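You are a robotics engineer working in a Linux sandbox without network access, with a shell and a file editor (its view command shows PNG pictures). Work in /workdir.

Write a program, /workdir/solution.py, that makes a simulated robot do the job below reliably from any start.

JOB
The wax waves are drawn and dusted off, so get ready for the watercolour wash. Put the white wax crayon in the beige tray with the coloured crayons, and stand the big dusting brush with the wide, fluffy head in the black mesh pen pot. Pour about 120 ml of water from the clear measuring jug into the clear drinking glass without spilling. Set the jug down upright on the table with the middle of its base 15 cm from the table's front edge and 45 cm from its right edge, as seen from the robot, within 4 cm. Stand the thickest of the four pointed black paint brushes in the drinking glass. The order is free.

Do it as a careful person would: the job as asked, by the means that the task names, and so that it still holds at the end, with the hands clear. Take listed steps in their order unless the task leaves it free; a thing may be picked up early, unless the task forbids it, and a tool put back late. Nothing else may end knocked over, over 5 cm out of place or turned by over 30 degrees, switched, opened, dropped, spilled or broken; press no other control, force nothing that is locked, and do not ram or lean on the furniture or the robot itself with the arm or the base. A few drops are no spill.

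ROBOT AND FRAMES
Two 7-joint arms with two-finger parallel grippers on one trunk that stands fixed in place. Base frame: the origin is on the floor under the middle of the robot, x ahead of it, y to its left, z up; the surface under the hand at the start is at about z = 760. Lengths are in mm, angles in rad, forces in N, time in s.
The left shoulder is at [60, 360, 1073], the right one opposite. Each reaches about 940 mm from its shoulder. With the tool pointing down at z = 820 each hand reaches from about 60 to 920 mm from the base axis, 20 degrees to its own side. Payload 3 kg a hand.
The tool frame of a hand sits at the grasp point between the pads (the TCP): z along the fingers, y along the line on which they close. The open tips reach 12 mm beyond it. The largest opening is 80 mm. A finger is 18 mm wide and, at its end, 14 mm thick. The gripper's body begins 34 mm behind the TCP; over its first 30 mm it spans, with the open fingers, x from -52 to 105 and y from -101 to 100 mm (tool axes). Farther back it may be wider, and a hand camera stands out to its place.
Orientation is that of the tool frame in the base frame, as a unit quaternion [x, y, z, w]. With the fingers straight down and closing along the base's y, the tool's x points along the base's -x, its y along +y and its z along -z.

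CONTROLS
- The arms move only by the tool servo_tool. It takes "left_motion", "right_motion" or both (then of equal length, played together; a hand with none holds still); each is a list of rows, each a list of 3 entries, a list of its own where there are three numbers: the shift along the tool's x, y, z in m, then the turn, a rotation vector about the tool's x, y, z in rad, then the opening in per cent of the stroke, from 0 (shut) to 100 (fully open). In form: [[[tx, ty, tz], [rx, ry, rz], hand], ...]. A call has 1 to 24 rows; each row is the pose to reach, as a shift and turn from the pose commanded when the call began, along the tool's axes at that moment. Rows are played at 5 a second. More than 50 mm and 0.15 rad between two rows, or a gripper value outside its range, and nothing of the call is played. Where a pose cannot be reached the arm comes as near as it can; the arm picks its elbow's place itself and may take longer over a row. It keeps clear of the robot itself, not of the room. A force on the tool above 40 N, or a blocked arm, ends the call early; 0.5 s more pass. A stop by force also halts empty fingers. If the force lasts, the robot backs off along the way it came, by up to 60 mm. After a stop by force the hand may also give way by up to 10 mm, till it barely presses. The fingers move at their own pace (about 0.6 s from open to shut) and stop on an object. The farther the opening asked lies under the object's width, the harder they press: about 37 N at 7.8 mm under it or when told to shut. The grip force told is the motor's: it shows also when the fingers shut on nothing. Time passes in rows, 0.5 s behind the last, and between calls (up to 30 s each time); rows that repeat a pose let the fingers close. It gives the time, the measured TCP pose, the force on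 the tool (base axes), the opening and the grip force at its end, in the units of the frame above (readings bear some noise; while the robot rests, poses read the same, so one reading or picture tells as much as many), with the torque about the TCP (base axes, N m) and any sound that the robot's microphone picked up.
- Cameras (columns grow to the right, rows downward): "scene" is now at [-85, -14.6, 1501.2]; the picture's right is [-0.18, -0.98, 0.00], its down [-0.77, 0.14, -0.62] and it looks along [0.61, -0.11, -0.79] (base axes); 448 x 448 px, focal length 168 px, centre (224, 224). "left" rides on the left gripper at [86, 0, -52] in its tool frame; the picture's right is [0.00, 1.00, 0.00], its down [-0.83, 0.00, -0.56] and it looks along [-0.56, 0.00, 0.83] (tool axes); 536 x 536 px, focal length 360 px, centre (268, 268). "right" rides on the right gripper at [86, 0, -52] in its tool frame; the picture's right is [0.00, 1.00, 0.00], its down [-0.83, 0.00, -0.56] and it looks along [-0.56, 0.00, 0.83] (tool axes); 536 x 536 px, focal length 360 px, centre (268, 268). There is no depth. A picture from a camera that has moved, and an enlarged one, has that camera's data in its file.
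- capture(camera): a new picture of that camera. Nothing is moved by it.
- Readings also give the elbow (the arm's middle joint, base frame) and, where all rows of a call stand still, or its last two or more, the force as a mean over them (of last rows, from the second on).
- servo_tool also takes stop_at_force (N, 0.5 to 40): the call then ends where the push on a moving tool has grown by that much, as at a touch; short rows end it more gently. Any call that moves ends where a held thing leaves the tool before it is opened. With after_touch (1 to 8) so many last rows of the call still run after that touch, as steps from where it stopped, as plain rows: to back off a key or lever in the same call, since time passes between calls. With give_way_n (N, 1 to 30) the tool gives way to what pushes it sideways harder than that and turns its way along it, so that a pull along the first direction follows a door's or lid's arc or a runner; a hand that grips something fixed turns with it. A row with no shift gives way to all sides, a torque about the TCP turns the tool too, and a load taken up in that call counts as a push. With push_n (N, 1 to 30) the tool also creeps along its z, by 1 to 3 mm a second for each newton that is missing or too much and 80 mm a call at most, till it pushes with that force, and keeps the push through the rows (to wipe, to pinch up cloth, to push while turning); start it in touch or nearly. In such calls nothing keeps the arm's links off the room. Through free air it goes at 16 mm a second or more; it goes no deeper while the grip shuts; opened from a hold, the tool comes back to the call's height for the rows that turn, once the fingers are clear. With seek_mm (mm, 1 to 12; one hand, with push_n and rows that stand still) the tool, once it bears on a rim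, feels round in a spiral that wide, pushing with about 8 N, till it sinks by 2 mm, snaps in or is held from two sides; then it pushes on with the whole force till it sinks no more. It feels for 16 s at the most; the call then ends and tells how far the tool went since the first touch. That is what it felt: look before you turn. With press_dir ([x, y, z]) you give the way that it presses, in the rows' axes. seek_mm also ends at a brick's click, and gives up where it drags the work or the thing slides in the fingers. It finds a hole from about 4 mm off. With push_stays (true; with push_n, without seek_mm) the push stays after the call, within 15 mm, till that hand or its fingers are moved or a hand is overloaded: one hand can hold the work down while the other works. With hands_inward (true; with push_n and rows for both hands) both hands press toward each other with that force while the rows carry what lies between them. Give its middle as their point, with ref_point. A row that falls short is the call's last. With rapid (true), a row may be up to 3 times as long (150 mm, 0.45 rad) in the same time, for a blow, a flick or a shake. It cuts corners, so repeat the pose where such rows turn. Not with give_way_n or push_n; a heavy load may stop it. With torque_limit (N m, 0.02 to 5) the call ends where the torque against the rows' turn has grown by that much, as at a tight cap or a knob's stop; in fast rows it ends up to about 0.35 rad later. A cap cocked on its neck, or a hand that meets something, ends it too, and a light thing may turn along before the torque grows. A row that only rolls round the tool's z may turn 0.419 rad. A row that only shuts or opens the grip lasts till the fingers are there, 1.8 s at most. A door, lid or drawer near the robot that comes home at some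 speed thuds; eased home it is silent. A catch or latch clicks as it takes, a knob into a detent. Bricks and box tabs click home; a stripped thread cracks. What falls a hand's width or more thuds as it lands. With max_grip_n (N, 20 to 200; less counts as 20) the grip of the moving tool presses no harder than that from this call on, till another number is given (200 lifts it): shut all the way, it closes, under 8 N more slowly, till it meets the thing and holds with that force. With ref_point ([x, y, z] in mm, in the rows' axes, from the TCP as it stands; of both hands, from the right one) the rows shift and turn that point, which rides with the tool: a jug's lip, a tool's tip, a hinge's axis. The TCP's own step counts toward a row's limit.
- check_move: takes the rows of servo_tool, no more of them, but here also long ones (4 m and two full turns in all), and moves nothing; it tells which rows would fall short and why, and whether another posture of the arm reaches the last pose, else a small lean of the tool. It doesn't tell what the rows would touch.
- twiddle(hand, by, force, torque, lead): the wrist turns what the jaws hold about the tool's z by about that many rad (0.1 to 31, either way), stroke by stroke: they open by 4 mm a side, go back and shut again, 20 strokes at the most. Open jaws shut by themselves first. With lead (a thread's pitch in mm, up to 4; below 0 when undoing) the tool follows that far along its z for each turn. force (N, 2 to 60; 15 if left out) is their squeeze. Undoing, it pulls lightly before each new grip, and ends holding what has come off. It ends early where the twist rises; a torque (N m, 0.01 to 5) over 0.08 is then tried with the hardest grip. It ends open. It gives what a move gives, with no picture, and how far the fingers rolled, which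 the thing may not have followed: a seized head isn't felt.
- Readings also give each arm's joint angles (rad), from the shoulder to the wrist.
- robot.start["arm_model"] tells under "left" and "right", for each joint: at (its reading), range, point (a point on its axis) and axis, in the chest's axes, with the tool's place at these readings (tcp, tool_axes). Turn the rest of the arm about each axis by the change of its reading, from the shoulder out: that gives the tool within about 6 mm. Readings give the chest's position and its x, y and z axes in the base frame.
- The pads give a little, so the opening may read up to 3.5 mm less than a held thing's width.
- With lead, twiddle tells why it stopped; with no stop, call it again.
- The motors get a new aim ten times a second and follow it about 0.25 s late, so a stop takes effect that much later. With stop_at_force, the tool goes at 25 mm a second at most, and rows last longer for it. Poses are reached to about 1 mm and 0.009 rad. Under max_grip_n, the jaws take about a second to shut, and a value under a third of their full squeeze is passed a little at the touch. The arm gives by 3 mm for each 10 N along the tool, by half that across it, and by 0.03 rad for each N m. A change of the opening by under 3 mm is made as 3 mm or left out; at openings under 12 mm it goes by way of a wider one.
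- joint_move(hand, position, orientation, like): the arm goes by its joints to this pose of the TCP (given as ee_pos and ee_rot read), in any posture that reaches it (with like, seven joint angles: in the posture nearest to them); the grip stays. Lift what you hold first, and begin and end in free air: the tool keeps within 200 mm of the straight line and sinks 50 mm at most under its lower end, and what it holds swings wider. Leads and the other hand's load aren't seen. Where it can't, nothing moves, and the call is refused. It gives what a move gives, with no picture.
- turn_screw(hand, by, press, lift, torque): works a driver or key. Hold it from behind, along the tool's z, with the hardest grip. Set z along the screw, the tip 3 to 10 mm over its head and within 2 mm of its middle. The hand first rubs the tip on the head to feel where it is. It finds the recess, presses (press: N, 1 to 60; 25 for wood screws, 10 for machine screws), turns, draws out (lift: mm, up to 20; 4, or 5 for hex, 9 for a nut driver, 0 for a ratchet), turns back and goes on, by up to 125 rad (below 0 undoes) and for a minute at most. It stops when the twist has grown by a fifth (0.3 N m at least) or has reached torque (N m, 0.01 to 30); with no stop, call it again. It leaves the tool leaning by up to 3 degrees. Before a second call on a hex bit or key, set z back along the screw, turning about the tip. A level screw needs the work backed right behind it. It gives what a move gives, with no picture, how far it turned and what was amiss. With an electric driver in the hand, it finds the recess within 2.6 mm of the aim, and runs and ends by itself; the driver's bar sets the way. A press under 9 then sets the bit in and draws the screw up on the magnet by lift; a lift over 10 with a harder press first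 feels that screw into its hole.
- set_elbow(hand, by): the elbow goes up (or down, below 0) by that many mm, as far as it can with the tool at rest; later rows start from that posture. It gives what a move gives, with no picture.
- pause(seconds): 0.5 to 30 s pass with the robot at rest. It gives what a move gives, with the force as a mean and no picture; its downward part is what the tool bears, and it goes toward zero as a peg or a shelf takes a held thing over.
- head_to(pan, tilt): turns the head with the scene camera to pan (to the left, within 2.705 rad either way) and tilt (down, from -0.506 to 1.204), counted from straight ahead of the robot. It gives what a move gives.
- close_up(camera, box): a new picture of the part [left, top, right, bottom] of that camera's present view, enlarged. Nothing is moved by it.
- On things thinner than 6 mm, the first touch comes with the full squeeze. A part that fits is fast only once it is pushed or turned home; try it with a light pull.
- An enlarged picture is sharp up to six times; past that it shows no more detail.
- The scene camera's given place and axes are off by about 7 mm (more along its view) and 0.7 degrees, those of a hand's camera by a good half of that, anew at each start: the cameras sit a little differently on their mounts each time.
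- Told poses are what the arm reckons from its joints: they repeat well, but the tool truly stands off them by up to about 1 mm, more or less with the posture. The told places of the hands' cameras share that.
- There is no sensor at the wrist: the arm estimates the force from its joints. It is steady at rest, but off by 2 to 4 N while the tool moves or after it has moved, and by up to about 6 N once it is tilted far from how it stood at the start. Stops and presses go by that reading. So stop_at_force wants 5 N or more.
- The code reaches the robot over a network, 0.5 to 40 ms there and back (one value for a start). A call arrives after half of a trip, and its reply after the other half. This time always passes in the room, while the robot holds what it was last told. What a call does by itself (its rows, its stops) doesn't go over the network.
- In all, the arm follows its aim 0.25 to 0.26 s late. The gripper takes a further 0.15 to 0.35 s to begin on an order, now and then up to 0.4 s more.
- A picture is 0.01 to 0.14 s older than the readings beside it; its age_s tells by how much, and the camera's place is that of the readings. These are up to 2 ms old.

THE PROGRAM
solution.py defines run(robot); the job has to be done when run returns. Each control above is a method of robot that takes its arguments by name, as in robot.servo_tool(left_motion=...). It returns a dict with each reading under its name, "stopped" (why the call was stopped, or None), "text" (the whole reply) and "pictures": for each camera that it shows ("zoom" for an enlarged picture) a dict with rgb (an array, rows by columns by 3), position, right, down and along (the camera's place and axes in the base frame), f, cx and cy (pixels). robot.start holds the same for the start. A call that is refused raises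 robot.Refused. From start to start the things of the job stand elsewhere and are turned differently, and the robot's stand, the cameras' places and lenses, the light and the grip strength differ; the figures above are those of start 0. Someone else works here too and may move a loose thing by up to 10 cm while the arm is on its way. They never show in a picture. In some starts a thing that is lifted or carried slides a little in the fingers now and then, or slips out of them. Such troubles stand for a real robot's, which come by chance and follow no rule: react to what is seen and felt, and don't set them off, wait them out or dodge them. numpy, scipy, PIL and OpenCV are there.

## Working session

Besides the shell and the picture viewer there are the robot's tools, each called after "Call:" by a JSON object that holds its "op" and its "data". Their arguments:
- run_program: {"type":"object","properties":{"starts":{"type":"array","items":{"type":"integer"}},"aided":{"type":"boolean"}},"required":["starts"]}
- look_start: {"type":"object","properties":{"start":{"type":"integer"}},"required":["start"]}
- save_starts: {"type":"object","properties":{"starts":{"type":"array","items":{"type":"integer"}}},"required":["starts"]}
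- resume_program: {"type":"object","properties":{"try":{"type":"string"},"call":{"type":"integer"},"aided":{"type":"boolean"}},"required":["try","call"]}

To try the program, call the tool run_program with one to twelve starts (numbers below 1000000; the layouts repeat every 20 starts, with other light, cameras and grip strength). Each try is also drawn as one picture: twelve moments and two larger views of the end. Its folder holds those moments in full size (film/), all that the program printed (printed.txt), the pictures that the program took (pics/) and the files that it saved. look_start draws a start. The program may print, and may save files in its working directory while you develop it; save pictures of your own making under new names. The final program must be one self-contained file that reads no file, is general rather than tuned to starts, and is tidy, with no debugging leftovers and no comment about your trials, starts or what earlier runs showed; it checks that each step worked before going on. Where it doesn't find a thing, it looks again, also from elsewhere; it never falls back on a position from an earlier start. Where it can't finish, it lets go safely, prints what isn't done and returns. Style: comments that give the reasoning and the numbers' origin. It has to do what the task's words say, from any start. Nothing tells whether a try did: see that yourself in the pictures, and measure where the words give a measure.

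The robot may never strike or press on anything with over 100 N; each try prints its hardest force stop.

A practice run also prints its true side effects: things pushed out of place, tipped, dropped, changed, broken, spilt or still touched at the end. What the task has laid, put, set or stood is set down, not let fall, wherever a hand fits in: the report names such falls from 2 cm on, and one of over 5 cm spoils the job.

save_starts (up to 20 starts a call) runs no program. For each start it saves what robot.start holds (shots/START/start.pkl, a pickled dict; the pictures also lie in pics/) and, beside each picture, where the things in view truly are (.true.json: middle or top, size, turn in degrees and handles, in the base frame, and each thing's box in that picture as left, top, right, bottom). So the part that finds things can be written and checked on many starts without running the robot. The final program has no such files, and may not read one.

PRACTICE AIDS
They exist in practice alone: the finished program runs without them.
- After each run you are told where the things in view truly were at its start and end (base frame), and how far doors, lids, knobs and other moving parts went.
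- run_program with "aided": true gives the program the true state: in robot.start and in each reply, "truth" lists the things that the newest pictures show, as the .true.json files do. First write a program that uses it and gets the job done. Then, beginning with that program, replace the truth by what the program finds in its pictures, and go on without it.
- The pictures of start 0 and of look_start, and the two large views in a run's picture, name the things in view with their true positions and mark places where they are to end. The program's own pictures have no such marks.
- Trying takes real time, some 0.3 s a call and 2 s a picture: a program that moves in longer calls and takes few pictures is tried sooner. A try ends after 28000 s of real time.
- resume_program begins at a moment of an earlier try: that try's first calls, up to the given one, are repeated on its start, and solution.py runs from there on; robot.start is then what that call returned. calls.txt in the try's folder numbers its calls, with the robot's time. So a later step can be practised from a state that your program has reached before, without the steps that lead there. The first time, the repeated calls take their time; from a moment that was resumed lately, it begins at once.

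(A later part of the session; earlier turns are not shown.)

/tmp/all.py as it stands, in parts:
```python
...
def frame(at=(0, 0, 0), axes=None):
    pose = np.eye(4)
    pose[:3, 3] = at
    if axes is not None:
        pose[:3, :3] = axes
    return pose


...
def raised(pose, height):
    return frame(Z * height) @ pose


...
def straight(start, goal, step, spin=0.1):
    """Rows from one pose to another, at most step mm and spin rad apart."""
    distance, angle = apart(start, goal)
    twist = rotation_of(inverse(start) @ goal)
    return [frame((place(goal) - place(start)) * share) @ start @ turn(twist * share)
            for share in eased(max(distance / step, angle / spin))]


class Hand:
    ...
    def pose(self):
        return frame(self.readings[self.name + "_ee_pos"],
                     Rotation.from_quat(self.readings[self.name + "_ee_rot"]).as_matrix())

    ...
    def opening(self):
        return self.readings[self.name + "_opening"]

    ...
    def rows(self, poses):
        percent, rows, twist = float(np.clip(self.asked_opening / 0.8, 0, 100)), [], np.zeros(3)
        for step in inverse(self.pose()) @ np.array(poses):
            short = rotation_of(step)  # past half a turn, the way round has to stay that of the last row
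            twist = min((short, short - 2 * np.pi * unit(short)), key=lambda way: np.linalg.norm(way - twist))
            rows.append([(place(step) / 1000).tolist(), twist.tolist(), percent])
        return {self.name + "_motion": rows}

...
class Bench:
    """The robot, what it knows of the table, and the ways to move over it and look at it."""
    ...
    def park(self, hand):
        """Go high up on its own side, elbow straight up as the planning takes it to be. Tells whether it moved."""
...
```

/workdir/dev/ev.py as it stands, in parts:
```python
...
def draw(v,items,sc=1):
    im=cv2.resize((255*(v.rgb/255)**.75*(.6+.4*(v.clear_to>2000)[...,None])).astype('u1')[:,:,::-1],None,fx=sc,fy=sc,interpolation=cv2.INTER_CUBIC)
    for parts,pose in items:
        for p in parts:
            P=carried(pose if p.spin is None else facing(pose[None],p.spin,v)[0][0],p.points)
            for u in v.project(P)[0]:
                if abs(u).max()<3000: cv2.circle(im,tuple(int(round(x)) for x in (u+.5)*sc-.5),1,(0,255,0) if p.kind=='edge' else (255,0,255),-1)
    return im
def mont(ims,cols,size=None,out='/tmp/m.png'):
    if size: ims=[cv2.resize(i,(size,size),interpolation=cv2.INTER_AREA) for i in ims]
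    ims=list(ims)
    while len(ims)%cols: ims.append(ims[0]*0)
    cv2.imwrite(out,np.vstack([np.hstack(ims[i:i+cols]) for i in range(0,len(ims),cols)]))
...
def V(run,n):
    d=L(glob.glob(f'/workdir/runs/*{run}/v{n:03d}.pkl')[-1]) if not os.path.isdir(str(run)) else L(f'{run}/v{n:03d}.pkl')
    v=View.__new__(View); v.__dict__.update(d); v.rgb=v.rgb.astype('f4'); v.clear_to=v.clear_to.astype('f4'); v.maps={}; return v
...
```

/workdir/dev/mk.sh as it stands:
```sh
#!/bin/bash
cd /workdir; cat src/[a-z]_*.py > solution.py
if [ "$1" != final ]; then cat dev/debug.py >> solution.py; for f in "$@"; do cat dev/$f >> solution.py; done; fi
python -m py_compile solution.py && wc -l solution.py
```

```bash
cd /workdir/runs/013_start75; ls | head -100 | tr '\n' ' '; ls film; cat printed.txt; grep -n "" log.txt | sed -n 30,140p | cut -c1-220
```

```text
calls.txt film film.png log.txt pics printed.txt solution.py v000.pkl v001.pkl v002.pkl v003.pkl v004.pkl v005.pkl v006.pkl v007.pkl v008.pkl v009.pkl v010.pkl v011.pkl v012.pkl v013.pkl v014.pkl v015.pkl v016.pkl v017.pkl v018.pkl v019.pkl v020.pkl v021.pkl v022.pkl v023.pkl v024.pkl v025.pkl v026.pkl v027.pkl v028.pkl v029.pkl v030.pkl v031.pkl v032.pkl v033.pkl v034.pkl v035.pkl v036.pkl v037.pkl v038.pkl v039.pkl v040.pkl v041.pkl v042.pkl v043.pkl v044.pkl v045.pkl v046.pkl v047.pkl v048.pkl v049.pkl v050.pkl v051.pkl v052.pkl v053.pkl v054.pkl v055.pkl v056.pkl 00_0s.png
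01_20s.png
02_67s.png
03_88s.png
04_110s.png
05_140s.png
06_169s.png
07_220s.png
08_263s.png
09_308s.png
10_382s.png
11_450s.png
Trouble: the jug slipped out of the fingers.
The glass holds about 118 ml.
The jug stands 147 mm from the front edge and 455 mm from the right one.
All done.
30:[443|187] best right 1 (0.4, 0) 1 (432.2,-365.4,957.2 y-136 t0) [ 0.4 -0.4 -0.4  2.8 -0.2  0.7 -0.6]
31:[455|194] best left 24 (0.2, 0) 38 (288.1,-152.8,1099.3 y120 t6) [ 0.4 -0.   0.7  2.1  0.   1.   0.1]
32:[456|194] spot jug [18] True (379.5,-306.3,760.0 y-47 t0) same 0.73 other 0.48
33:[478|205] took jug right (429.2,-366.1,876.0 y-139 t0) at [ 79.  -0. 116.] width 48.1 31.4
34:[478|205] best right None None 0 (429.8,-365.9,921.8 y-139 t0) [ 0.4 -0.3 -0.4  2.8 -0.2  0.6 -0.6]
35:[501|212] TROUBLE the jug slipped out of the fingers
36:[548|215] best right 1 (0.4, 0) 1 (429.9,-365.2,955.8 y-139 t0) [ 0.4 -0.4 -0.4  2.8 -0.2  0.7 -0.5]
37:[565|220] best left 24 (0.2, 0) 38 (289.3,-151.5,1099.4 y120 t6) [ 0.5 -0.   0.7  2.1  0.   1.   0.1]
38:[572|220] spot jug [20] False (378.5,-305.7,760.0 y-49 t0) same 0.22 other 0.37
39:[594|228] best right 60 (0.1, 0) 220 (394.2,-290.1,1032.0 y-135 t29) [ 0.5 -0.3 -0.2  2.5 -0.3  1.5 -0.3]
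40:[597|228] spot jug [22] True (416.2,-333.9,760.0 y-87 t0) same 0.18 other 0.49
41:[605|232] best right 1 (0.5, 0) 2 (419.8,-413.2,955.9 y-178 t0) [ 0.2 -0.4 -0.4  2.8 -0.2  0.7 -0. ]
42:[618|237] best left 21 (0.2, 0) 34 (369.3,-160.7,1097.8 y105 t6) [ 0.5  0.1  0.5  1.9 -0.   1.1 -0.2]
43:[621|237] spot jug [23] True (417.2,-337.1,760.0 y-86 t0) same 0.66 other 0.34
44:[652|248] took jug right (417.9,-413.6,876.0 y-179 t0) at [ 79.  -0. 116.] width 48.2 31.4
45:[652|248] best right None None 0 (418.0,-414.6,921.1 y-179 t0) [ 0.2 -0.3 -0.4  2.8 -0.2  0.6 -0. ]
46:[682|257] best right 18 (0.2, 0) 12 (319.3,-177.5,1042.8 y-180 t35) [ 0.4 -0.4  0.4  2.6 -0.3  1.4  0.8]
47:[707|264] best left 6 (0.8, 0) 26 (498.1,136.0,1017.0 y45 t34) [ 0.5  0.1 -0.2  2.2  0.6  1.3 -2.3]
48:[709|264] spot glass [25] True (321.0,-42.4,760.0 y0 t0) same 0.59 other 0.23
49:[709|264] hold jug 25 True 0.62 [ 1.5 -1.4 -1. ] [-0.2 -2.3  5.9] (321.0,-187.9,899.4 y-89 t36)
50:[727|268] hold jug 26 True 0.64 [ 1.2  0.5 -2.4] [-1.7 -3.1  7.3] (317.9,-185.6,834.6 y-89 t40)
51:[741|270] hold jug 27 True 0.79 [ 1.4  0.4 -2.4] [-2.5 -3.1  6.2] (321.3,-189.0,841.7 y-90 t44)
52:[741|270] level 27 None None
53:[760|272] hold jug 28 True 0.78 [ 1.4  0.3 -2.5] [-3.3 -2.4  5.6] (321.1,-194.4,846.4 y-90 t50)
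54:[760|272] level 28 None None
55:[787|274] hold jug 29 True 0.77 [ 1.2  0.2 -2.5] [-3.8 -2.   5.6] (322.9,-195.0,850.5 y-90 t51)
56:[787|274] level 29 None None
57:[815|277] hold jug 30 True 0.64 [ 1.6  1.8 -3.4] [-1.2 -1.4  8. ] (314.2,-198.7,851.4 y-88 t54)
58:[815|277] level 30 None None
59:[838|279] hold jug 31 True 0.64 [ 1.4  1.8 -3.5] [-0.5 -1.8  9.4] (319.6,-199.2,856.4 y-90 t56)
60:[838|279] level 31 None None
61:[860|282] hold jug 32 True 0.60 [ 1.   1.7 -2.4] [ 1.  -2.8 10.6] (321.7,-198.8,860.6 y-92 t57)
62:[860|282] level 32 None None
63:[886|284] hold jug 33 True 0.73 [ 0.8  1.9 -1.7] [ 1.5 -2.6  9.7] (321.0,-197.6,863.4 y-92 t59)
64:[886|284] level 33 None None
65:[925|287] hold jug 34 True 0.71 [ 0.9  1.1 -1.3] [ 2.2 -1.9 10.2] (322.2,-199.5,866.0 y-91 t61)
66:[925|287] level 34 18.5 16
67:[963|289] hold jug 35 True 0.73 [ 0.6  1.7 -1.6] [ 1.6 -2.1  9.6] (320.2,-198.1,871.0 y-90 t63)
68:[963|289] level 35 25.5 40
69:[1003|292] hold jug 36 True 0.42 [ 1.1  1.3 -1.3] [ 3.3 -1.7 10.4] (320.3,-200.7,873.8 y-91 t66)
70:[1003|292] level 36 35.0 74
71:[1038|294] hold jug 37 True 0.70 [ 1.   1.8 -1.2] [ 2.6 -1.6 10.1] (321.3,-197.9,878.3 y-90 t67)
72:[1038|294] level 37 43.0 104
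73:[1072|296] hold jug 38 True 0.59 [ 0.9  1.1 -2.8] [ 0.9 -1.4 11.8] (321.3,-200.6,878.2 y-85 t67)
74:[1072|296] level 38 46.5 117
75:[1108|302] level 39 46.0 115
76:[1111|302] calm 45.0 44.75
77:[1170|320] best right 10 (0.6, 0) 50 (410.6,-366.8,986.5 y-153 t1) [ 0.3 -0.5 -0.4  2.8 -0.2  0.8 -0.3]
78:[1185|324] best left 12 (0.4, 0) 41 (373.9,-27.1,1029.5 y90 t26) [ 0.8 -0.2  0.1  2.5  0.6  0.6 -1.2]
79:[1187|324] hold jug 41 True 0.53 [ 0.4 -6.9 -0.5] [ 1.9 -2.2  3.9] (387.5,-291.1,869.3 y-63 t8)
80:[1195|327] best right 10 (0.0, 0) 50 (411.4,-364.6,979.2 y-150 t7) [ 0.4 -0.4 -0.4  2.7 -0.2  1.  -0.3]
81:[1197|327] hold jug 42 False 0.35 [ 0.4 -6.9 -0.5] [ 1.9 -2.2  3.9] (371.0,-298.9,859.7 y-60 t0)
82:[1202|328] best right 10 (0.0, 0) 50 (411.4,-364.7,980.3 y-150 t7) [ 0.4 -0.4 -0.4  2.7 -0.2  1.  -0.3]
83:[1212|332] best left 18 (1.1, 0) 41 (177.5,-106.3,1030.4 y135 t26) [ 0.5 -0.4  0.9  2.6  0.2  0.4  0.4]
84:[1214|332] hold jug 43 True 0.49 [ 0.3 10.5 -2.7] [ 2.6 -2.8 -0. ] (338.0,-319.7,870.8 y-57 t17)
85:[1235|338] best right 1 (0.5, 0) 50 (436.3,-258.9,977.1 y-63 t11) [ 0.8 -0.4 -0.7  2.7 -0.1  0.8 -1.8]
86:[1237|338] hold jug 44 True 0.69 [ 2.2  3.4 -4.5] [ 4.3 -4.   5.2] (370.5,-286.5,853.0 y31 t7)
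87:[1243|340] best right 1 (0.1, 0) 50 (434.2,-258.3,981.5 y-64 t4) [ 0.8 -0.4 -0.6  2.7 -0.2  0.9 -1.6]
88:[1245|340] hold jug 45 True 0.72 [ 3.1  0.9 -4.3] [ 2.9 -4.2  7.5] (369.9,-292.9,856.3 y30 t3)
89:[1279|350] felt right 6.0 (435.4,-259.1,883.7 y-65 t3) [0.9, 0.1, -3.4]
90:[1294|355] spot jug [46] True (368.4,-294.6,760.0 y32 t0) same 0.60 other 0.36
91:[1321|368] best left 40 (5.5, 0) 10 (526.1,124.4,856.3 y-91 t25) [0.2 0.3 0.3 2.4 0.8 0.4 1.2]
92:[1330|372] best right 118 (1.8, 0) 20 (271.4,71.3,1089.6 y-135 t21) [ 0.7 -0.4  0.4  2.5  0.1  0.6  0.3]
93:[1332|372] spot pen pot [47] True (490.3,290.9,760.0 y0 t0) same 0.91 other 0.39
94:[1335|372] spot thick paint brush [48] True (520.0,98.3,766.0 y-90 t0) same 0.89 other 0.61
95:[1365|386] took thick paint brush left (524.7,123.0,775.9 y-90 t25) at [-25.   0.  10.] width 10.5 31.9
96:[1365|386] best left None None 0 (524.3,122.5,820.5 y-90 t25) [0.2 0.4 0.3 2.3 0.9 0.4 1.2]
97:[1427|408] best left 13 (0.6, 0) 13 (280.5,-53.6,1017.8 y15 t43) [ 0.3  0.   0.6  2.2  0.7  1.3 -2.3]
98:[1440|413] best right 84 (1.0, 0) 49 (295.9,-399.5,1142.3 y-90 t26) [ 0.5 -1.3 -0.7  2.7 -0.2  1.6 -1.4]
99:[1442|413] spot glass [49] True (317.5,-45.7,760.0 y0 t0) same 0.55 other 0.3
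100:[1444|413] hold thick paint brush 49 True 0.67 [ 0.1 -0.3 -0.2] [-23.3  -0.4 -10.7] (271.0,-55.6,1015.0 y16 t68)
101:[1449|415] best left 13 (1.0, 0) 13 (286.0,-54.9,995.1 y15 t43) [ 0.3  0.1  0.6  2.2  0.6  1.3 -2.4]
102:[1451|415] spot glass [51] True (317.3,-45.5,760.0 y0 t0) same 0.56 other 0.31
103:[1454|415] hold thick paint brush 51 False 0.64 [ 0.1 -0.3 -0.2] [-23.3  -0.4 -10.7] (276.5,-57.0,992.2 y15 t68)
104:[1457|416] best left 13 (1.0, 0) 13 (286.0,-54.9,995.1 y14 t43) [ 0.3  0.1  0.6  2.2  0.6  1.3 -2.4]
105:[1464|419] best right 38 (5.0, 0) 47 (362.6,-314.9,1096.3 y-75 t26) [ 0.8 -1.  -0.7  2.7 -0.2  1.3 -1.5]
106:[1466|419] spot glass [53] True (317.7,-45.7,760.0 y0 t0) same 0.54 other 0.37
107:[1468|419] hold thick paint brush 53 True 0.72 [ 0.1 -0.  -0.1] [-26.1  -0.5 -12. ] (275.5,-56.3,994.8 y14 t68)
108:[1499|429] spot glass [55] True (318.2,-46.4,760.0 y0 t0) same 0.52 other 0.43
109:[1516|435] standing 56 True 1.0 (284.2,-60.6,862.9 y21 t54)
110:[1549|450] end 368 MB 47
```

```bash
cd /workdir/runs/013_start75; wc calls.txt; awk '{print}' calls.txt | cut -c1-200 | sed -n 120,200p
```

```text
 249  996 5425 calls.txt
120 236.7 s servo_tool
121 236.7 s capture
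122 237.1 s capture
123 237.9 s servo_tool
124 241.8 s servo_tool
125 243.7 s servo_tool
126 245.6 s servo_tool
127 247.7 s servo_tool
128 247.8 s check_move
129 252.6 s servo_tool
130 252.7 s check_move
131 257.0 s servo_tool
132 257.2 s check_move
133 262.5 s servo_tool
134 264.0 s servo_tool
135 264.0 s close_up
136 265.2 s servo_tool
137 268.1 s servo_tool
138 268.1 s close_up
139 270.2 s servo_tool
140 270.2 s close_up
141 271.8 s servo_tool
142 271.8 s close_up
143 274.2 s servo_tool
144 274.2 s close_up
145 276.8 s servo_tool
146 276.8 s close_up
147 279.3 s servo_tool
148 279.3 s close_up
149 281.8 s servo_tool
150 281.8 s close_up
151 284.3 s servo_tool
152 284.3 s close_up
153 286.8 s servo_tool
154 286.8 s close_up
155 289.3 s servo_tool
156 289.3 s close_up
157 291.8 s servo_tool
158 291.8 s close_up
159 294.0 s servo_tool
160 294.0 s close_up
161 296.3 s servo_tool
162 296.3 s close_up
163 301.6 s servo_tool
164 301.6 s close_up
165 301.7 s close_up
166 306.2 s servo_tool
167 308.1 s servo_tool
168 308.1 s check_move
169 313.4 s servo_tool
170 315.0 s servo_tool
171 315.2 s check_move
172 319.5 s servo_tool
173 319.6 s check_move
174 324.3 s servo_tool
175 324.3 s close_up
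176 324.7 s check_move
177 326.6 s servo_tool
178 326.6 s close_up
179 327.0 s check_move
180 328.1 s servo_tool
181 328.2 s check_move
182 331.5 s servo_tool
183 331.5 s close_up
184 331.9 s check_move
185 337.2 s servo_tool
186 338.2 s servo_tool
187 338.2 s close_up
188 338.5 s check_move
189 340.4 s servo_tool
190 340.5 s close_up
191 341.5 s servo_tool
192 346.0 s servo_tool
193 348.7 s servo_tool
194 350.0 s servo_tool
195 351.9 s servo_tool
196 353.8 s servo_tool
197 355.3 s servo_tool
198 355.3 s close_up
199 356.1 s check_move
200 361.1 s servo_tool
```

```bash
cd /workdir/runs/013_start75; sed -n 92,120p calls.txt | tr '\n' ';'; cd /workdir/dev; cat > /tmp/a.py <<'E'
from ev import *
ims=[draw(V('013_start75',n),[]) for n in (18,20,22,23,25,34,36,38,41)]
mont(ims,3,520)
E
cp /tmp/a.py a.py; python a.py
```

```text
92 189.4 s check_move;93 194.1 s servo_tool;94 194.1 s capture;95 194.5 s capture;96 195.3 s servo_tool;97 199.2 s servo_tool;98 201.3 s servo_tool;99 203.2 s servo_tool;100 205.3 s servo_tool;101 205.5 s check_move;102 210.2 s servo_tool;103 210.3 s check_move;104 211.8 s servo_tool;105 214.0 s servo_tool;106 214.1 s check_move;107 215.2 s servo_tool;108 215.3 s check_move;109 220.0 s servo_tool;110 220.1 s capture;111 220.5 s capture;112 220.5 s check_move;113 225.2 s servo_tool;114 225.4 s check_move;115 227.8 s servo_tool;116 227.8 s close_up;117 228.4 s check_move;118 231.9 s servo_tool;119 232.0 s check_move;120 236.7 s servo_tool;
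```

View /tmp/m.png

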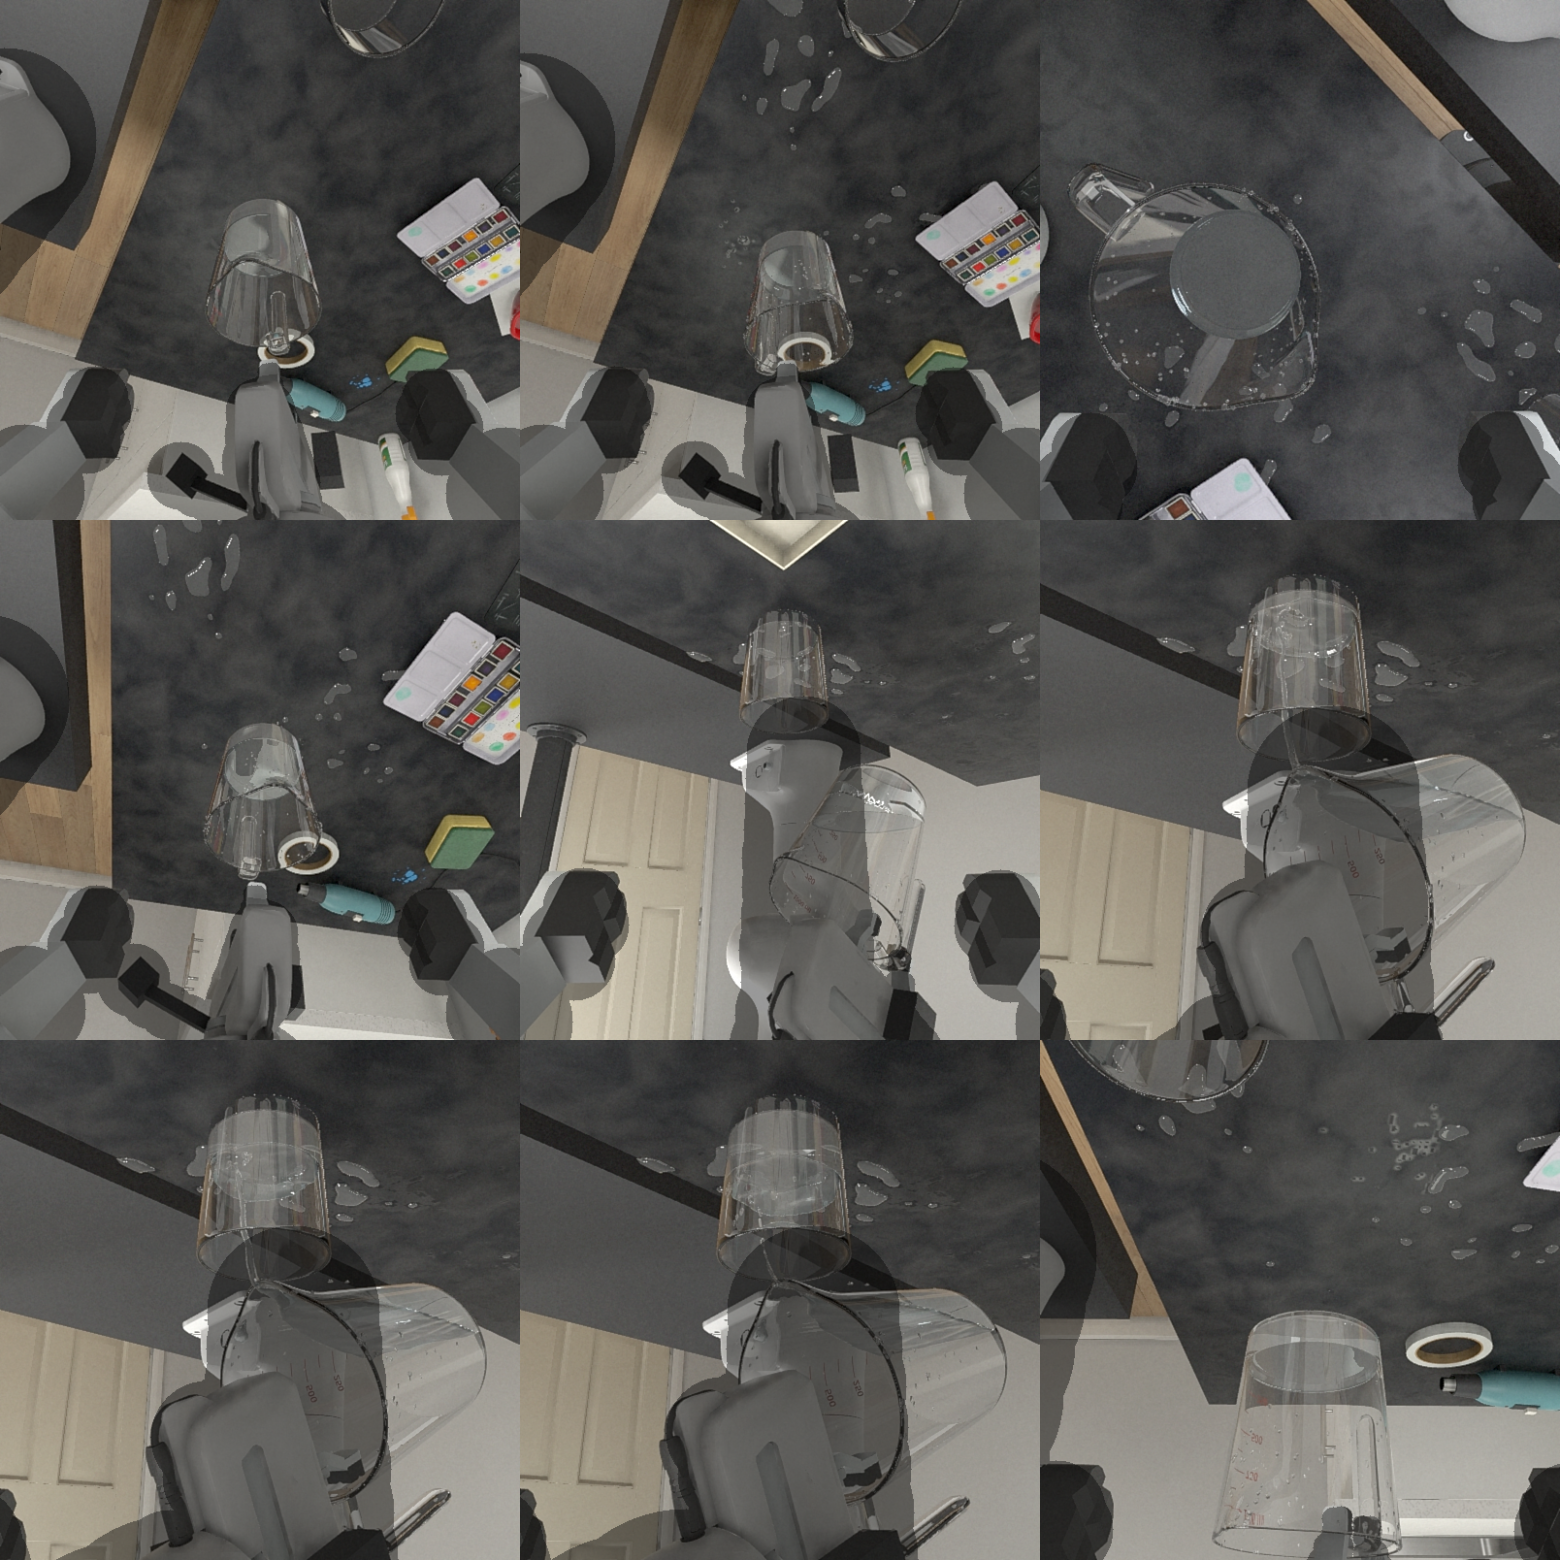

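```bash
cd /workdir; cat > dev/x1.py <<'E'

def run(robot):
    b=Bench(robot); h=b.right; h.asked_opening=0
    def rep(tag):
        r=robot.capture(camera='left'); t=r.get('truth',{}); j=t.get('measuring jug') if isinstance(t,dict) else [x for x in t if 'jug' in str(x)][:1]
        q=h.readings
        print(tag,round(q['t'],1),q['right_ee_pos'],q['right_opening'],q['right_finger_force'],q['right_ft_force'],q['stopped'],j and {k:j[k] for k in j if k in('centre','yaw','tilt','size')})
    rep('start')
    h.readings.update(robot.servo_tool(**h.rows(straight(h.pose(),raised(h.pose(),45),8.0)))); rep('lift')
    print(h.readings['text'][:600])
    for k in range(5):
        h.readings.update(robot.pause(seconds=1)); rep('pause')
    h.readings.update(robot.servo_tool(**h.rows(straight(h.pose(),raised(h.pose(),120),20.0)))); rep('up')
    print(h.readings['text'][:600])
    h.readings.update(robot.pause(seconds=1)); rep('pause')
E
dev/mk.sh x1.py
```

```text
1688 solution.py
```

Call:
{"op": "resume_program", "data": {"try": "013_start75", "call": 99, "aided": true}}

```text
start 75: the program ran to its end; ended at 216 s after 17 calls; force stops 0; side effects: spilled 9 ml or g; something was spilt; picture: runs/014_start75/film.png
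truly, at the start (base frame, mm): white wax crayon middle [686.0, 55.0, 768.0], turned 93.0 degrees; crayon tray top [439.0, 107.0, 762.0], turned -87.0 degrees; soft dusting brush middle [265.0, 192.0, 770.0], turned 69.0 degrees; pen pot top [490.0, 290.0, 764.0], turned -90.0 degrees; measuring jug middle [388.0, -318.0, 832.0], turned -46.0 degrees; brush glass middle [319.0, -43.0, 806.0], turned 1.0 degrees; front of the craft table top [355.0, 0.0, 760.0], turned -90.0 degrees; thick paint brush middle [520.0, 99.0, 766.0], turned -90.0 degrees; pen pot middle [490.0, 290.0, 809.0], turned -90.0 degrees; mixing flap middle [568.0, -171.0, 771.0], turned to 180.0 degrees (shut 0.0, open 180.0); pink paint pan middle [611.0, -195.0, 766.0], turned -101.0 degrees; orange pan of yellow paint middle [615.0, -172.0, 766.0], turned -101.0 degrees; dark indigo paint pan middle [608.0, -211.0, 766.0], turned -101.0 degrees; dark violet paint pan middle [619.0, -154.0, 766.0], turned -101.0 degrees; brown paint pan middle [605.0, -227.0, 766.0], turned -101.0 degrees; crimson paint pan middle [623.0, -133.0, 766.0], turned -101.0 degrees
truly, at the end (base frame, mm): white wax crayon middle [438.0, 78.0, 766.0], turned 144.0 degrees; crayon tray top [439.0, 107.0, 762.0], turned -87.0 degrees; soft dusting brush middle [471.0, 298.0, 850.0], turned 161.0 degrees; pen pot top [490.0, 290.0, 764.0], turned -90.0 degrees; measuring jug middle [452.0, -433.0, 832.0], turned -58.0 degrees; brush glass middle [319.0, -43.0, 806.0], turned 1.0 degrees; front of the craft table top [355.0, 0.0, 760.0], turned -90.0 degrees; thick paint brush middle [520.0, 99.0, 766.0], turned -90.0 degrees; roll of paper tape middle [544.0, -510.0, 766.0], turned -90.0 degrees; brown paint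 pan middle [605.0, -227.0, 766.0], turned -101.0 degrees; mixing flap middle [568.0, -171.0, 771.0], turned to 180.0 degrees (shut 0.0, open 180.0); dark indigo paint pan middle [608.0, -211.0, 766.0], turned -101.0 degrees; dark green paint pan middle [640.0, -232.0, 766.0], turned -101.0 degrees; pink paint pan middle [611.0, -195.0, 766.0], turned -101.0 degrees; red paint pan middle [643.0, -212.0, 766.0], turned -101.0 degrees; orange pan of yellow paint middle [615.0, -172.0, 766.0], turned -101.0 degrees
truly, parts that move: mixing flap turns from 0 (shut) to 180 (open) degrees: 180 at the start, 180 to 180 on the way, 180 at the end
start 203.2 [428.8, -365.9, 876.2] 48.1 31.7 [-0.4, -0.5, 1.7] None {}
lift 205.4 [429.7, -366.3, 921.6] 48.0 31.9 [0.8, -0.7, -6.3] None {}
t: 205.4
left_ee_pos: [287.6, -152.5, 1099.2]
left_ee_rot: [0.499, 0.865, -0.027, 0.046]
left_ft_force: [-0.3, 0.6, -0.5]
left_wrist_torque: [-0.06, -0.01, -0.05]
left_opening: 80.0
left_finger_force: 0.0
left_joint angles: [0.445, -0.049, 0.702, 2.066, 0.026, 1.007, 0.087]
left_elbow: [80.1, 292.2, 1392.1]
right_ee_pos: [429.7, -366.3, 921.6]
right_ee_rot: [-0.349, 0.937, 0.0, 0.002]
right_ft_force: [0.8, -0.7, -6.3]
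right_wrist_torque: [-0.18, -0.14, -0.01]
right_opening: 48.0
right_finger_force: 31.9
right_joint angles: [0.391, -0.29, -0.449, 2.805, -0.216, 0.606, -0.574]
right_elbow: [56.0
pause 206.9 [429.6, -366.4, 921.3] 48.0 31.4 [0.7, -0.7, -6.3] None {}
pause 208.4 [429.6, -366.4, 921.4] 48.0 31.5 [0.6, -0.7, -6.3] None {}
pause 210.0 [429.6, -366.4, 921.4] 48.0 30.8 [0.7, -0.6, -6.3] None {}
pause 211.5 [429.6, -366.4, 921.4] 48.0 31.7 [0.6, -0.6, -6.3] None {}
pause 213.0 [429.6, -366.4, 921.4] 48.0 31.5 [0.6, -0.6, -6.3] None {}
up 214.6 [429.3, -365.3, 999.2] 0.0 22.2 [0.7, -1.7, -1.6] stopped in row 6 (right hand): the held thing left the tool; the commanded pose is now the measured one {}
t: 214.6
left_ee_pos: [287.4, -152.4, 1099.4]
left_ee_rot: [0.499, 0.865, -0.027, 0.046]
left_ft_force: [-0.2, 0.7, 0.1]
left_wrist_torque: [-0.13, -0.07, -0.13]
left_opening: 80.0
left_finger_force: 0.1
left_joint angles: [0.445, -0.049, 0.702, 2.066, 0.026, 1.007, 0.086]
left_elbow: [80.1, 292.2, 1392.1]
right_ee_pos: [429.3, -365.3, 999.2]
right_ee_rot: [-0.349, 0.937, -0.003, 0.003]
right_ft_force: [0.7, -1.7, -1.6]
right_wrist_torque: [0.16, 0.02, -0.05]
right_opening: 0.0
right_finger_force: 22.2
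right_joint angles: [0.391, -0.494, -0.419, 2.73, -0.255, 0.878, -0.531]
right_elbow: [-4.0,
pause 216.1 [429.5, -365.5, 999.1] 0.0 22.5 [0.9, -2.1, -1.2] None {}
```

```bash
cd /workdir; cat > dev/x1.py <<'E'

def run(robot):
    b=Bench(robot); h=b.right; h.asked_opening=0
    def rep(tag,pic=True):
        q=h.readings; j=None
        if pic:
            r=robot.capture(camera='left'); t=r.get('truth',{}); j=t.get('measuring jug') if isinstance(t,dict) else None
        print(tag,round(q['t'],1),q['right_ee_pos'],q['right_opening'],q['right_finger_force'],q['right_ft_force'],q['stopped'],str(j)[:90])
    h.readings.update(robot.servo_tool(**h.rows(straight(h.pose(),raised(h.pose(),45),8.0)))); rep('lift')
    for k in range(12):
        h.readings.update(robot.servo_tool(**h.rows(straight(h.pose(),raised(h.pose(),10),3.0)))); rep('up')
        if h.opening()<10: break
E
dev/mk.sh x1.py
```

```text
1685 solution.py
```

Call:
{"op": "resume_program", "data": {"try": "013_start75", "call": 99, "aided": true}}

```text
start 75: the program ran to its end; ended at 226 s after 26 calls; force stops 0; side effects: jug is still touched; picture: runs/015_start75/film.png
truly, at the start (base frame, mm): white wax crayon middle [686.0, 55.0, 768.0], turned 93.0 degrees; crayon tray top [439.0, 107.0, 762.0], turned -87.0 degrees; soft dusting brush middle [265.0, 192.0, 770.0], turned 69.0 degrees; pen pot top [490.0, 290.0, 764.0], turned -90.0 degrees; measuring jug middle [388.0, -318.0, 832.0], turned -46.0 degrees; brush glass middle [319.0, -43.0, 806.0], turned 1.0 degrees; front of the craft table top [355.0, 0.0, 760.0], turned -90.0 degrees; thick paint brush middle [520.0, 99.0, 766.0], turned -90.0 degrees; pen pot middle [490.0, 290.0, 809.0], turned -90.0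 degrees; mixing flap middle [568.0, -171.0, 771.0], turned to 180.0 degrees (shut 0.0, open 180.0); pink paint pan middle [611.0, -195.0, 766.0], turned -101.0 degrees; orange pan of yellow paint middle [615.0, -172.0, 766.0], turned -101.0 degrees; dark indigo paint pan middle [608.0, -211.0, 766.0], turned -101.0 degrees; dark violet paint pan middle [619.0, -154.0, 766.0], turned -101.0 degrees; brown paint pan middle [605.0, -227.0, 766.0], turned -101.0 degrees; crimson paint pan middle [623.0, -133.0, 766.0], turned -101.0 degrees
truly, at the end (base frame, mm): white wax crayon middle [438.0, 78.0, 766.0], turned 144.0 degrees; crayon tray top [439.0, 107.0, 762.0], turned -87.0 degrees; soft dusting brush middle [471.0, 298.0, 850.0], turned 161.0 degrees; pen pot top [490.0, 290.0, 764.0], turned -90.0 degrees; measuring jug middle [389.0, -319.0, 997.0], turned -46.0 degrees; brush glass middle [319.0, -43.0, 806.0], turned 1.0 degrees; front of the craft table top [355.0, 0.0, 760.0], turned -90.0 degrees; thick paint brush middle [520.0, 99.0, 766.0], turned -90.0 degrees; roll of paper tape middle [545.0, -510.0, 766.0], turned -90.0 degrees; brown paint pan middle [605.0, -227.0, 766.0], turned -101.0 degrees; mixing flap middle [568.0, -171.0, 771.0], turned to 180.0 degrees (shut 0.0, open 180.0); dark indigo paint pan middle [608.0, -211.0, 766.0], turned -101.0 degrees; dark green paint pan middle [640.0, -232.0, 766.0], turned -101.0 degrees; pink paint pan middle [611.0, -195.0, 766.0], turned -101.0 degrees; red paint pan middle [643.0, -212.0, 766.0], turned -101.0 degrees; orange pan of yellow paint middle [615.0, -172.0, 766.0], turned -101.0 degrees
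truly, parts that move: mixing flap turns from 0 (shut) to 180 (open) degrees: 180 at the start, 180 to 180 on the way, 180 at the end
lift 205.4 [429.3, -365.4, 921.4] 48.0 31.7 [0.7, -0.4, -6.3] None None
up 207.1 [429.2, -365.8, 931.5] 48.0 31.2 [0.9, -0.7, -6.0] None None
up 208.8 [429.7, -365.4, 941.2] 48.0 31.6 [1.8, -1.2, -6.8] None None
up 210.6 [430.0, -366.3, 951.2] 48.0 31.4 [0.6, 0.0, -5.9] None None
up 212.4 [429.3, -365.9, 961.2] 47.8 30.7 [0.3, -0.7, -6.0] None None
up 214.1 [429.6, -365.8, 971.3] 47.8 31.5 [0.4, -1.1, -7.1] None None
up 215.9 [429.3, -366.0, 981.4] 47.8 31.2 [0.6, -0.9, -6.3] None None
up 217.6 [429.5, -366.0, 991.1] 47.8 31.1 [1.2, -0.3, -5.6] None None
up 219.3 [429.4, -365.3, 1001.4] 47.8 31.5 [0.0, -0.6, -5.0] None None
up 221.0 [429.6, -365.5, 1011.7] 47.8 30.9 [1.3, -0.9, -5.0] None None
up 222.8 [429.4, -365.9, 1021.6] 47.8 31.6 [0.5, -0.8, -5.6] None None
up 224.5 [429.3, -365.5, 1030.7] 47.8 31.0 [0.0, -0.6, -6.2] None None
up 226.2 [429.3, -365.9, 1041.1] 47.8 30.8 [0.4, -1.4, -6.6] None None
```

```bash
cd /workdir; cat > dev/x1.py <<'E'

def run(robot):
    b=Bench(robot); h=b.right; h.asked_opening=0
    def go(tag,d,step):
        h.readings.update(robot.servo_tool(**h.rows(straight(h.pose(),frame(d)@h.pose(),step))))
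        q=h.readings
        print(tag,d,step,round(q['t'],1),q['right_ee_pos'],q['right_opening'],q['right_ft_force'],q['stopped'])
        return h.opening()>10
    go('lift',(0,0,45),8.)
    for step in (5,8,12,16,20,25,30,40):
        if not (go('up',(0,0,100),step) and go('down',(0,0,-100),step)): break
E
dev/mk.sh x1.py
```

```text
1684 solution.py
```

Call:
{"op": "resume_program", "data": {"try": "013_start75", "call": 99}}

```text
start 75: the program ran to its end; ended at 246 s after 17 calls; force stops 0; side effects: jug is still touched; picture: runs/016_start75/film.png
truly, at the start (base frame, mm): white wax crayon middle [686.0, 55.0, 768.0], turned 93.0 degrees; crayon tray top [439.0, 107.0, 762.0], turned -87.0 degrees; soft dusting brush middle [265.0, 192.0, 770.0], turned 69.0 degrees; pen pot top [490.0, 290.0, 764.0], turned -90.0 degrees; measuring jug middle [388.0, -318.0, 832.0], turned -46.0 degrees; brush glass middle [319.0, -43.0, 806.0], turned 1.0 degrees; front of the craft table top [355.0, 0.0, 760.0], turned -90.0 degrees; thick paint brush middle [520.0, 99.0, 766.0], turned -90.0 degrees; pen pot middle [490.0, 290.0, 809.0], turned -90.0 degrees; mixing flap middle [568.0, -171.0, 771.0], turned to 180.0 degrees (shut 0.0, open 180.0); pink paint pan middle [611.0, -195.0, 766.0], turned -101.0 degrees; orange pan of yellow paint middle [615.0, -172.0, 766.0], turned -101.0 degrees; dark indigo paint pan middle [608.0, -211.0, 766.0], turned -101.0 degrees; dark violet paint pan middle [619.0, -154.0, 766.0], turned -101.0 degrees; brown paint pan middle [605.0, -227.0, 766.0], turned -101.0 degrees; crimson paint pan middle [623.0, -133.0, 766.0], turned -101.0 degrees
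truly, at the end (base frame, mm): white wax crayon middle [438.0, 78.0, 766.0], turned 144.0 degrees; crayon tray top [439.0, 107.0, 762.0], turned -87.0 degrees; soft dusting brush middle [471.0, 298.0, 850.0], turned 161.0 degrees; measuring jug middle [390.0, -320.0, 876.0], turned -46.0 degrees; brush glass middle [319.0, -43.0, 806.0], turned 1.0 degrees; front of the craft table top [355.0, 0.0, 760.0], turned -90.0 degrees; thick paint brush middle [520.0, 99.0, 766.0], turned -90.0 degrees; roll of paper tape middle [545.0, -510.0, 766.0], turned -90.0 degrees; brown paint pan middle [605.0, -227.0, 766.0], turned -101.0 degrees; mixing flap middle [568.0, -171.0, 771.0], turned to 180.0 degrees (shut 0.0, open 180.0); dark indigo paint pan middle [608.0, -211.0, 766.0], turned -101.0 degrees; dark green paint pan middle [640.0, -232.0, 766.0], turned -101.0 degrees; pink paint pan middle [611.0, -195.0, 766.0], turned -101.0 degrees; red paint pan middle [643.0, -212.0, 766.0], turned -101.0 degrees; orange pan of yellow paint middle [615.0, -172.0, 766.0], turned -101.0 degrees; watercolour tin middle [631.0, -183.0, 766.0], turned -101.0 degrees
truly, parts that move: mixing flap turns from 0 (shut) to 180 (open) degrees: 180 at the start, 180 to 180 on the way, 180 at the end
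lift (0, 0, 45) 8.0 205.3 [429.1, -365.7, 921.9] 48.0 [0.8, -0.3, -6.1] None
up (0, 0, 100) 5 210.3 [429.5, -365.9, 1021.1] 48.0 [1.0, -0.1, -6.1] None
down (0, 0, -100) 5 215.2 [430.0, -366.0, 921.1] 47.8 [0.8, -2.1, -3.0] None
up (0, 0, 100) 8 218.7 [429.7, -365.9, 1021.1] 47.8 [-0.2, -0.8, -4.9] None
down (0, 0, -100) 8 222.2 [429.2, -365.9, 921.2] 47.8 [0.1, -0.8, -2.9] None
up (0, 0, 100) 12 224.9 [429.5, -365.3, 1021.0] 47.8 [0.8, -0.2, -6.0] None
down (0, 0, -100) 12 227.6 [429.4, -366.2, 921.4] 47.8 [-0.2, -0.4, -2.7] None
up (0, 0, 100) 16 229.9 [429.5, -365.4, 1021.1] 47.8 [0.2, -1.3, -5.3] None
down (0, 0, -100) 16 232.2 [429.5, -366.2, 922.0] 47.8 [0.3, -0.8, -1.5] None
up (0, 0, 100) 20 234.1 [430.0, -365.8, 1021.5] 47.8 [0.8, 0.4, -5.8] None
down (0, 0, -100) 20 236.1 [429.6, -366.4, 920.6] 47.8 [1.7, -0.4, -3.5] None
up (0, 0, 100) 25 237.8 [429.5, -365.4, 1021.3] 47.8 [-0.8, 0.3, -5.4] None
down (0, 0, -100) 25 239.5 [429.9, -366.0, 921.5] 47.8 [0.5, -0.4, -2.5] None
up (0, 0, 100) 30 241.2 [429.6, -365.8, 1021.9] 47.8 [0.5, -2.0, -5.4] None
down (0, 0, -100) 30 242.9 [429.4, -366.0, 921.5] 47.7 [1.8, -1.4, -2.9] None
up (0, 0, 100) 40 244.4 [429.1, -365.8, 1021.1] 47.7 [1.1, -0.3, -5.1] None
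down (0, 0, -100) 40 245.9 [429.8, -366.3, 921.8] 47.7 [-0.3, 0.0, -3.2] None
```

```bash
cd /workdir; cat > dev/x1.py <<'E'

def run(robot):
    b=Bench(robot); h=b.right; h.asked_opening=0
    def go(tag,d,step):
        h.readings.update(robot.servo_tool(**h.rows(straight(h.pose(),frame(d)@h.pose(),step))))
        q=h.readings
        print(tag,d,step,round(q['t'],1),q['right_ee_pos'],q['right_opening'],q['right_ft_force'],q['stopped'],[v for k,v in q.items() if 'sound' in k or 'hear' in k])
        return h.opening()>10
    go('lift',(0,0,45),8.) and go('up',(0,0,120),20.)
    print(h.readings['text'][-400:])
E
dev/mk.sh x1.py; grep -n -B3 -A3 "slipped" runs/013_start74/log.txt | cut -c1-200; grep -l -i "left the tool" runs/*/printed.txt
```

```text
1683 solution.py
87-[1026|343] spot thick paint brush [44] True (672.5,250.3,766.0 y-90 t0) same 0.81 other 0.66
88-[1059|357] took thick paint brush left (678.5,304.9,775.9 y-90 t25) at [-55.   0.  10.] width 7.6 24.2
89-[1059|357] best left None None 0 (679.0,304.4,820.8 y-91 t25) [ 0.1  0.6 -0.1  1.9  0.7  0.8  1. ]
90:[1076|364] TROUBLE the thick paint brush slipped out of the fingers
91-[1088|369] best left 364 (5.8, 0) 12 (684.4,304.9,856.2 y-90 t25) [ 0.1  0.6 -0.1  1.9  0.7  0.8  1.1]
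92-[1096|374] best right 124 (8.1, 0) 5 (562.6,140.8,1088.9 y-105 t21) [ 0.4  0.4  0.4  1.7  0.1  0.8 -0.6]
93-[1097|374] spot pen pot [45] False (642.6,440.7,760.0 y0 t0) same 0.37 other 0.43
runs/003_start0/printed.txt
runs/005_start5/printed.txt
runs/014_start75/printed.txt
```

Call:
{"op": "resume_program", "data": {"try": "013_start75", "call": 99}}

```text
start 75: the program ran to its end; ended at 207 s after 2 calls; force stops 0; side effects: jug is still touched; picture: runs/017_start75/film.png
truly, at the start (base frame, mm): white wax crayon middle [686.0, 55.0, 768.0], turned 93.0 degrees; crayon tray top [439.0, 107.0, 762.0], turned -87.0 degrees; soft dusting brush middle [265.0, 192.0, 770.0], turned 69.0 degrees; pen pot top [490.0, 290.0, 764.0], turned -90.0 degrees; measuring jug middle [388.0, -318.0, 832.0], turned -46.0 degrees; brush glass middle [319.0, -43.0, 806.0], turned 1.0 degrees; front of the craft table top [355.0, 0.0, 760.0], turned -90.0 degrees; thick paint brush middle [520.0, 99.0, 766.0], turned -90.0 degrees; pen pot middle [490.0, 290.0, 809.0], turned -90.0 degrees; mixing flap middle [568.0, -171.0, 771.0], turned to 180.0 degrees (shut 0.0, open 180.0); pink paint pan middle [611.0, -195.0, 766.0], turned -101.0 degrees; orange pan of yellow paint middle [615.0, -172.0, 766.0], turned -101.0 degrees; dark indigo paint pan middle [608.0, -211.0, 766.0], turned -101.0 degrees; dark violet paint pan middle [619.0, -154.0, 766.0], turned -101.0 degrees; brown paint pan middle [605.0, -227.0, 766.0], turned -101.0 degrees; crimson paint pan middle [623.0, -133.0, 766.0], turned -101.0 degrees
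truly, at the end (base frame, mm): white wax crayon middle [438.0, 78.0, 766.0], turned 144.0 degrees; crayon tray top [439.0, 107.0, 762.0], turned -87.0 degrees; soft dusting brush middle [471.0, 298.0, 850.0], turned 161.0 degrees; measuring jug middle [389.0, -319.0, 996.0], turned -46.0 degrees; brush glass middle [319.0, -43.0, 806.0], turned 1.0 degrees; front of the craft table top [355.0, 0.0, 760.0], turned -90.0 degrees; thick paint brush middle [520.0, 99.0, 766.0], turned -90.0 degrees; roll of paper tape middle [545.0, -510.0, 766.0], turned -90.0 degrees; brown paint pan middle [605.0, -227.0, 766.0], turned -101.0 degrees; mixing flap middle [568.0, -171.0, 771.0], turned to 180.0 degrees (shut 0.0, open 180.0); dark indigo paint pan middle [608.0, -211.0, 766.0], turned -101.0 degrees; dark green paint pan middle [640.0, -232.0, 766.0], turned -101.0 degrees; pink paint pan middle [611.0, -195.0, 766.0], turned -101.0 degrees; red paint pan middle [643.0, -212.0, 766.0], turned -101.0 degrees; orange pan of yellow paint middle [615.0, -172.0, 766.0], turned -101.0 degrees; watercolour tin middle [631.0, -183.0, 766.0], turned -101.0 degrees
truly, parts that move: mixing flap turns from 0 (shut) to 180 (open) degrees: 180 at the start, 180 to 180 on the way, 180 at the end
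lift (0, 0, 45) 8.0 205.3 [429.7, -365.7, 921.8] 48.0 [0.5, -0.4, -6.2] None []
up (0, 0, 120) 20.0 207.4 [429.0, -366.2, 1041.4] 47.8 [0.9, -1.5, -6.9] None []
5, -6.9]
right_wrist_torque: [-0.04, -0.13, -0.12]
right_opening: 47.8
right_finger_force: 30.8
right_joint angles: [0.379, -0.562, -0.384, 2.663, -0.236, 1.018, -0.538]
right_elbow: [-25.0, -427.0, 1381.0]
right joints allow a turn about the tool's z of: [3.142, -3.84]
chest position: [0.0, 0.1, 1073.1]
chest axes: [[1.0, 0.0, 0.0], [0.0, 1.0, 0.0], [0.0, 0.0, 1.0]]
head pan, tilt: [-0.03, 0.963]
```

```bash
cd /workdir; cat > dev/x1.py <<'E'

def run(robot):
    b=Bench(robot); h=b.right; h.asked_opening=0
    def go(tag,d,step):
        h.readings.update(robot.servo_tool(**h.rows(straight(h.pose(),frame(d)@h.pose(),step))))
        q=h.readings
        print(tag,d,step,round(q['t'],1),q['right_ee_pos'],q['right_opening'],q['right_ft_force'],q['stopped'])
        return h.opening()>10
    go('lift',(0,0,12),4.) and b.park(b.left) and go('up',(0,0,120),8.)
    print(h.readings['text'][-200:])
E
dev/mk.sh x1.py
```

```text
1683 solution.py
```

Call:
{"op": "resume_program", "data": {"try": "013_start75", "call": 99}}

```text
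start 75: the program ran to its end; ended at 213 s after 4 calls; force stops 0; side effects: jug is still touched; picture: runs/018_start75/film.png
truly, at the start (base frame, mm): white wax crayon middle [686.0, 55.0, 768.0], turned 93.0 degrees; crayon tray top [439.0, 107.0, 762.0], turned -87.0 degrees; soft dusting brush middle [265.0, 192.0, 770.0], turned 69.0 degrees; pen pot top [490.0, 290.0, 764.0], turned -90.0 degrees; measuring jug middle [388.0, -318.0, 832.0], turned -46.0 degrees; brush glass middle [319.0, -43.0, 806.0], turned 1.0 degrees; front of the craft table top [355.0, 0.0, 760.0], turned -90.0 degrees; thick paint brush middle [520.0, 99.0, 766.0], turned -90.0 degrees; pen pot middle [490.0, 290.0, 809.0], turned -90.0 degrees; mixing flap middle [568.0, -171.0, 771.0], turned to 180.0 degrees (shut 0.0, open 180.0); pink paint pan middle [611.0, -195.0, 766.0], turned -101.0 degrees; orange pan of yellow paint middle [615.0, -172.0, 766.0], turned -101.0 degrees; dark indigo paint pan middle [608.0, -211.0, 766.0], turned -101.0 degrees; dark violet paint pan middle [619.0, -154.0, 766.0], turned -101.0 degrees; brown paint pan middle [605.0, -227.0, 766.0], turned -101.0 degrees; crimson paint pan middle [623.0, -133.0, 766.0], turned -101.0 degrees
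truly, at the end (base frame, mm): white wax crayon middle [438.0, 78.0, 766.0], turned 144.0 degrees; crayon tray top [439.0, 107.0, 762.0], turned -87.0 degrees; soft dusting brush middle [471.0, 298.0, 850.0], turned 161.0 degrees; measuring jug middle [389.0, -319.0, 964.0], turned -46.0 degrees; brush glass middle [319.0, -43.0, 806.0], turned 1.0 degrees; front of the craft table top [355.0, 0.0, 760.0], turned -90.0 degrees; thick paint brush middle [520.0, 99.0, 766.0], turned -90.0 degrees; roll of paper tape middle [545.0, -510.0, 766.0], turned -90.0 degrees; brown paint pan middle [605.0, -227.0, 766.0], turned -101.0 degrees; mixing flap middle [568.0, -171.0, 771.0], turned to 180.0 degrees (shut 0.0, open 180.0); dark indigo paint pan middle [608.0, -211.0, 766.0], turned -101.0 degrees; dark green paint pan middle [640.0, -232.0, 766.0], turned -101.0 degrees; pink paint pan middle [611.0, -195.0, 766.0], turned -101.0 degrees; red paint pan middle [643.0, -212.0, 766.0], turned -101.0 degrees; orange pan of yellow paint middle [615.0, -172.0, 766.0], turned -101.0 degrees; watercolour tin middle [631.0, -183.0, 766.0], turned -101.0 degrees
truly, parts that move: mixing flap turns from 0 (shut) to 180 (open) degrees: 180 at the start, 180 to 180 on the way, 180 at the end
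lift (0, 0, 12) 4.0 204.7 [429.0, -365.9, 888.2] 48.0 [1.5, -0.5, -5.7] None
up (0, 0, 120) 8.0 213.4 [429.7, -366.0, 1008.1] 47.8 [0.4, 0.4, -5.4] None
ight joints allow a turn about the tool's z of: [3.665, -3.665]
chest position: [0.0, 0.0, 1073.1]
chest axes: [[1.0, 0.0, 0.0], [0.0, 1.0, 0.0001], [0.0, -0.0001, 1.0]]
head pan, tilt: [-0.03, 0.963]
```

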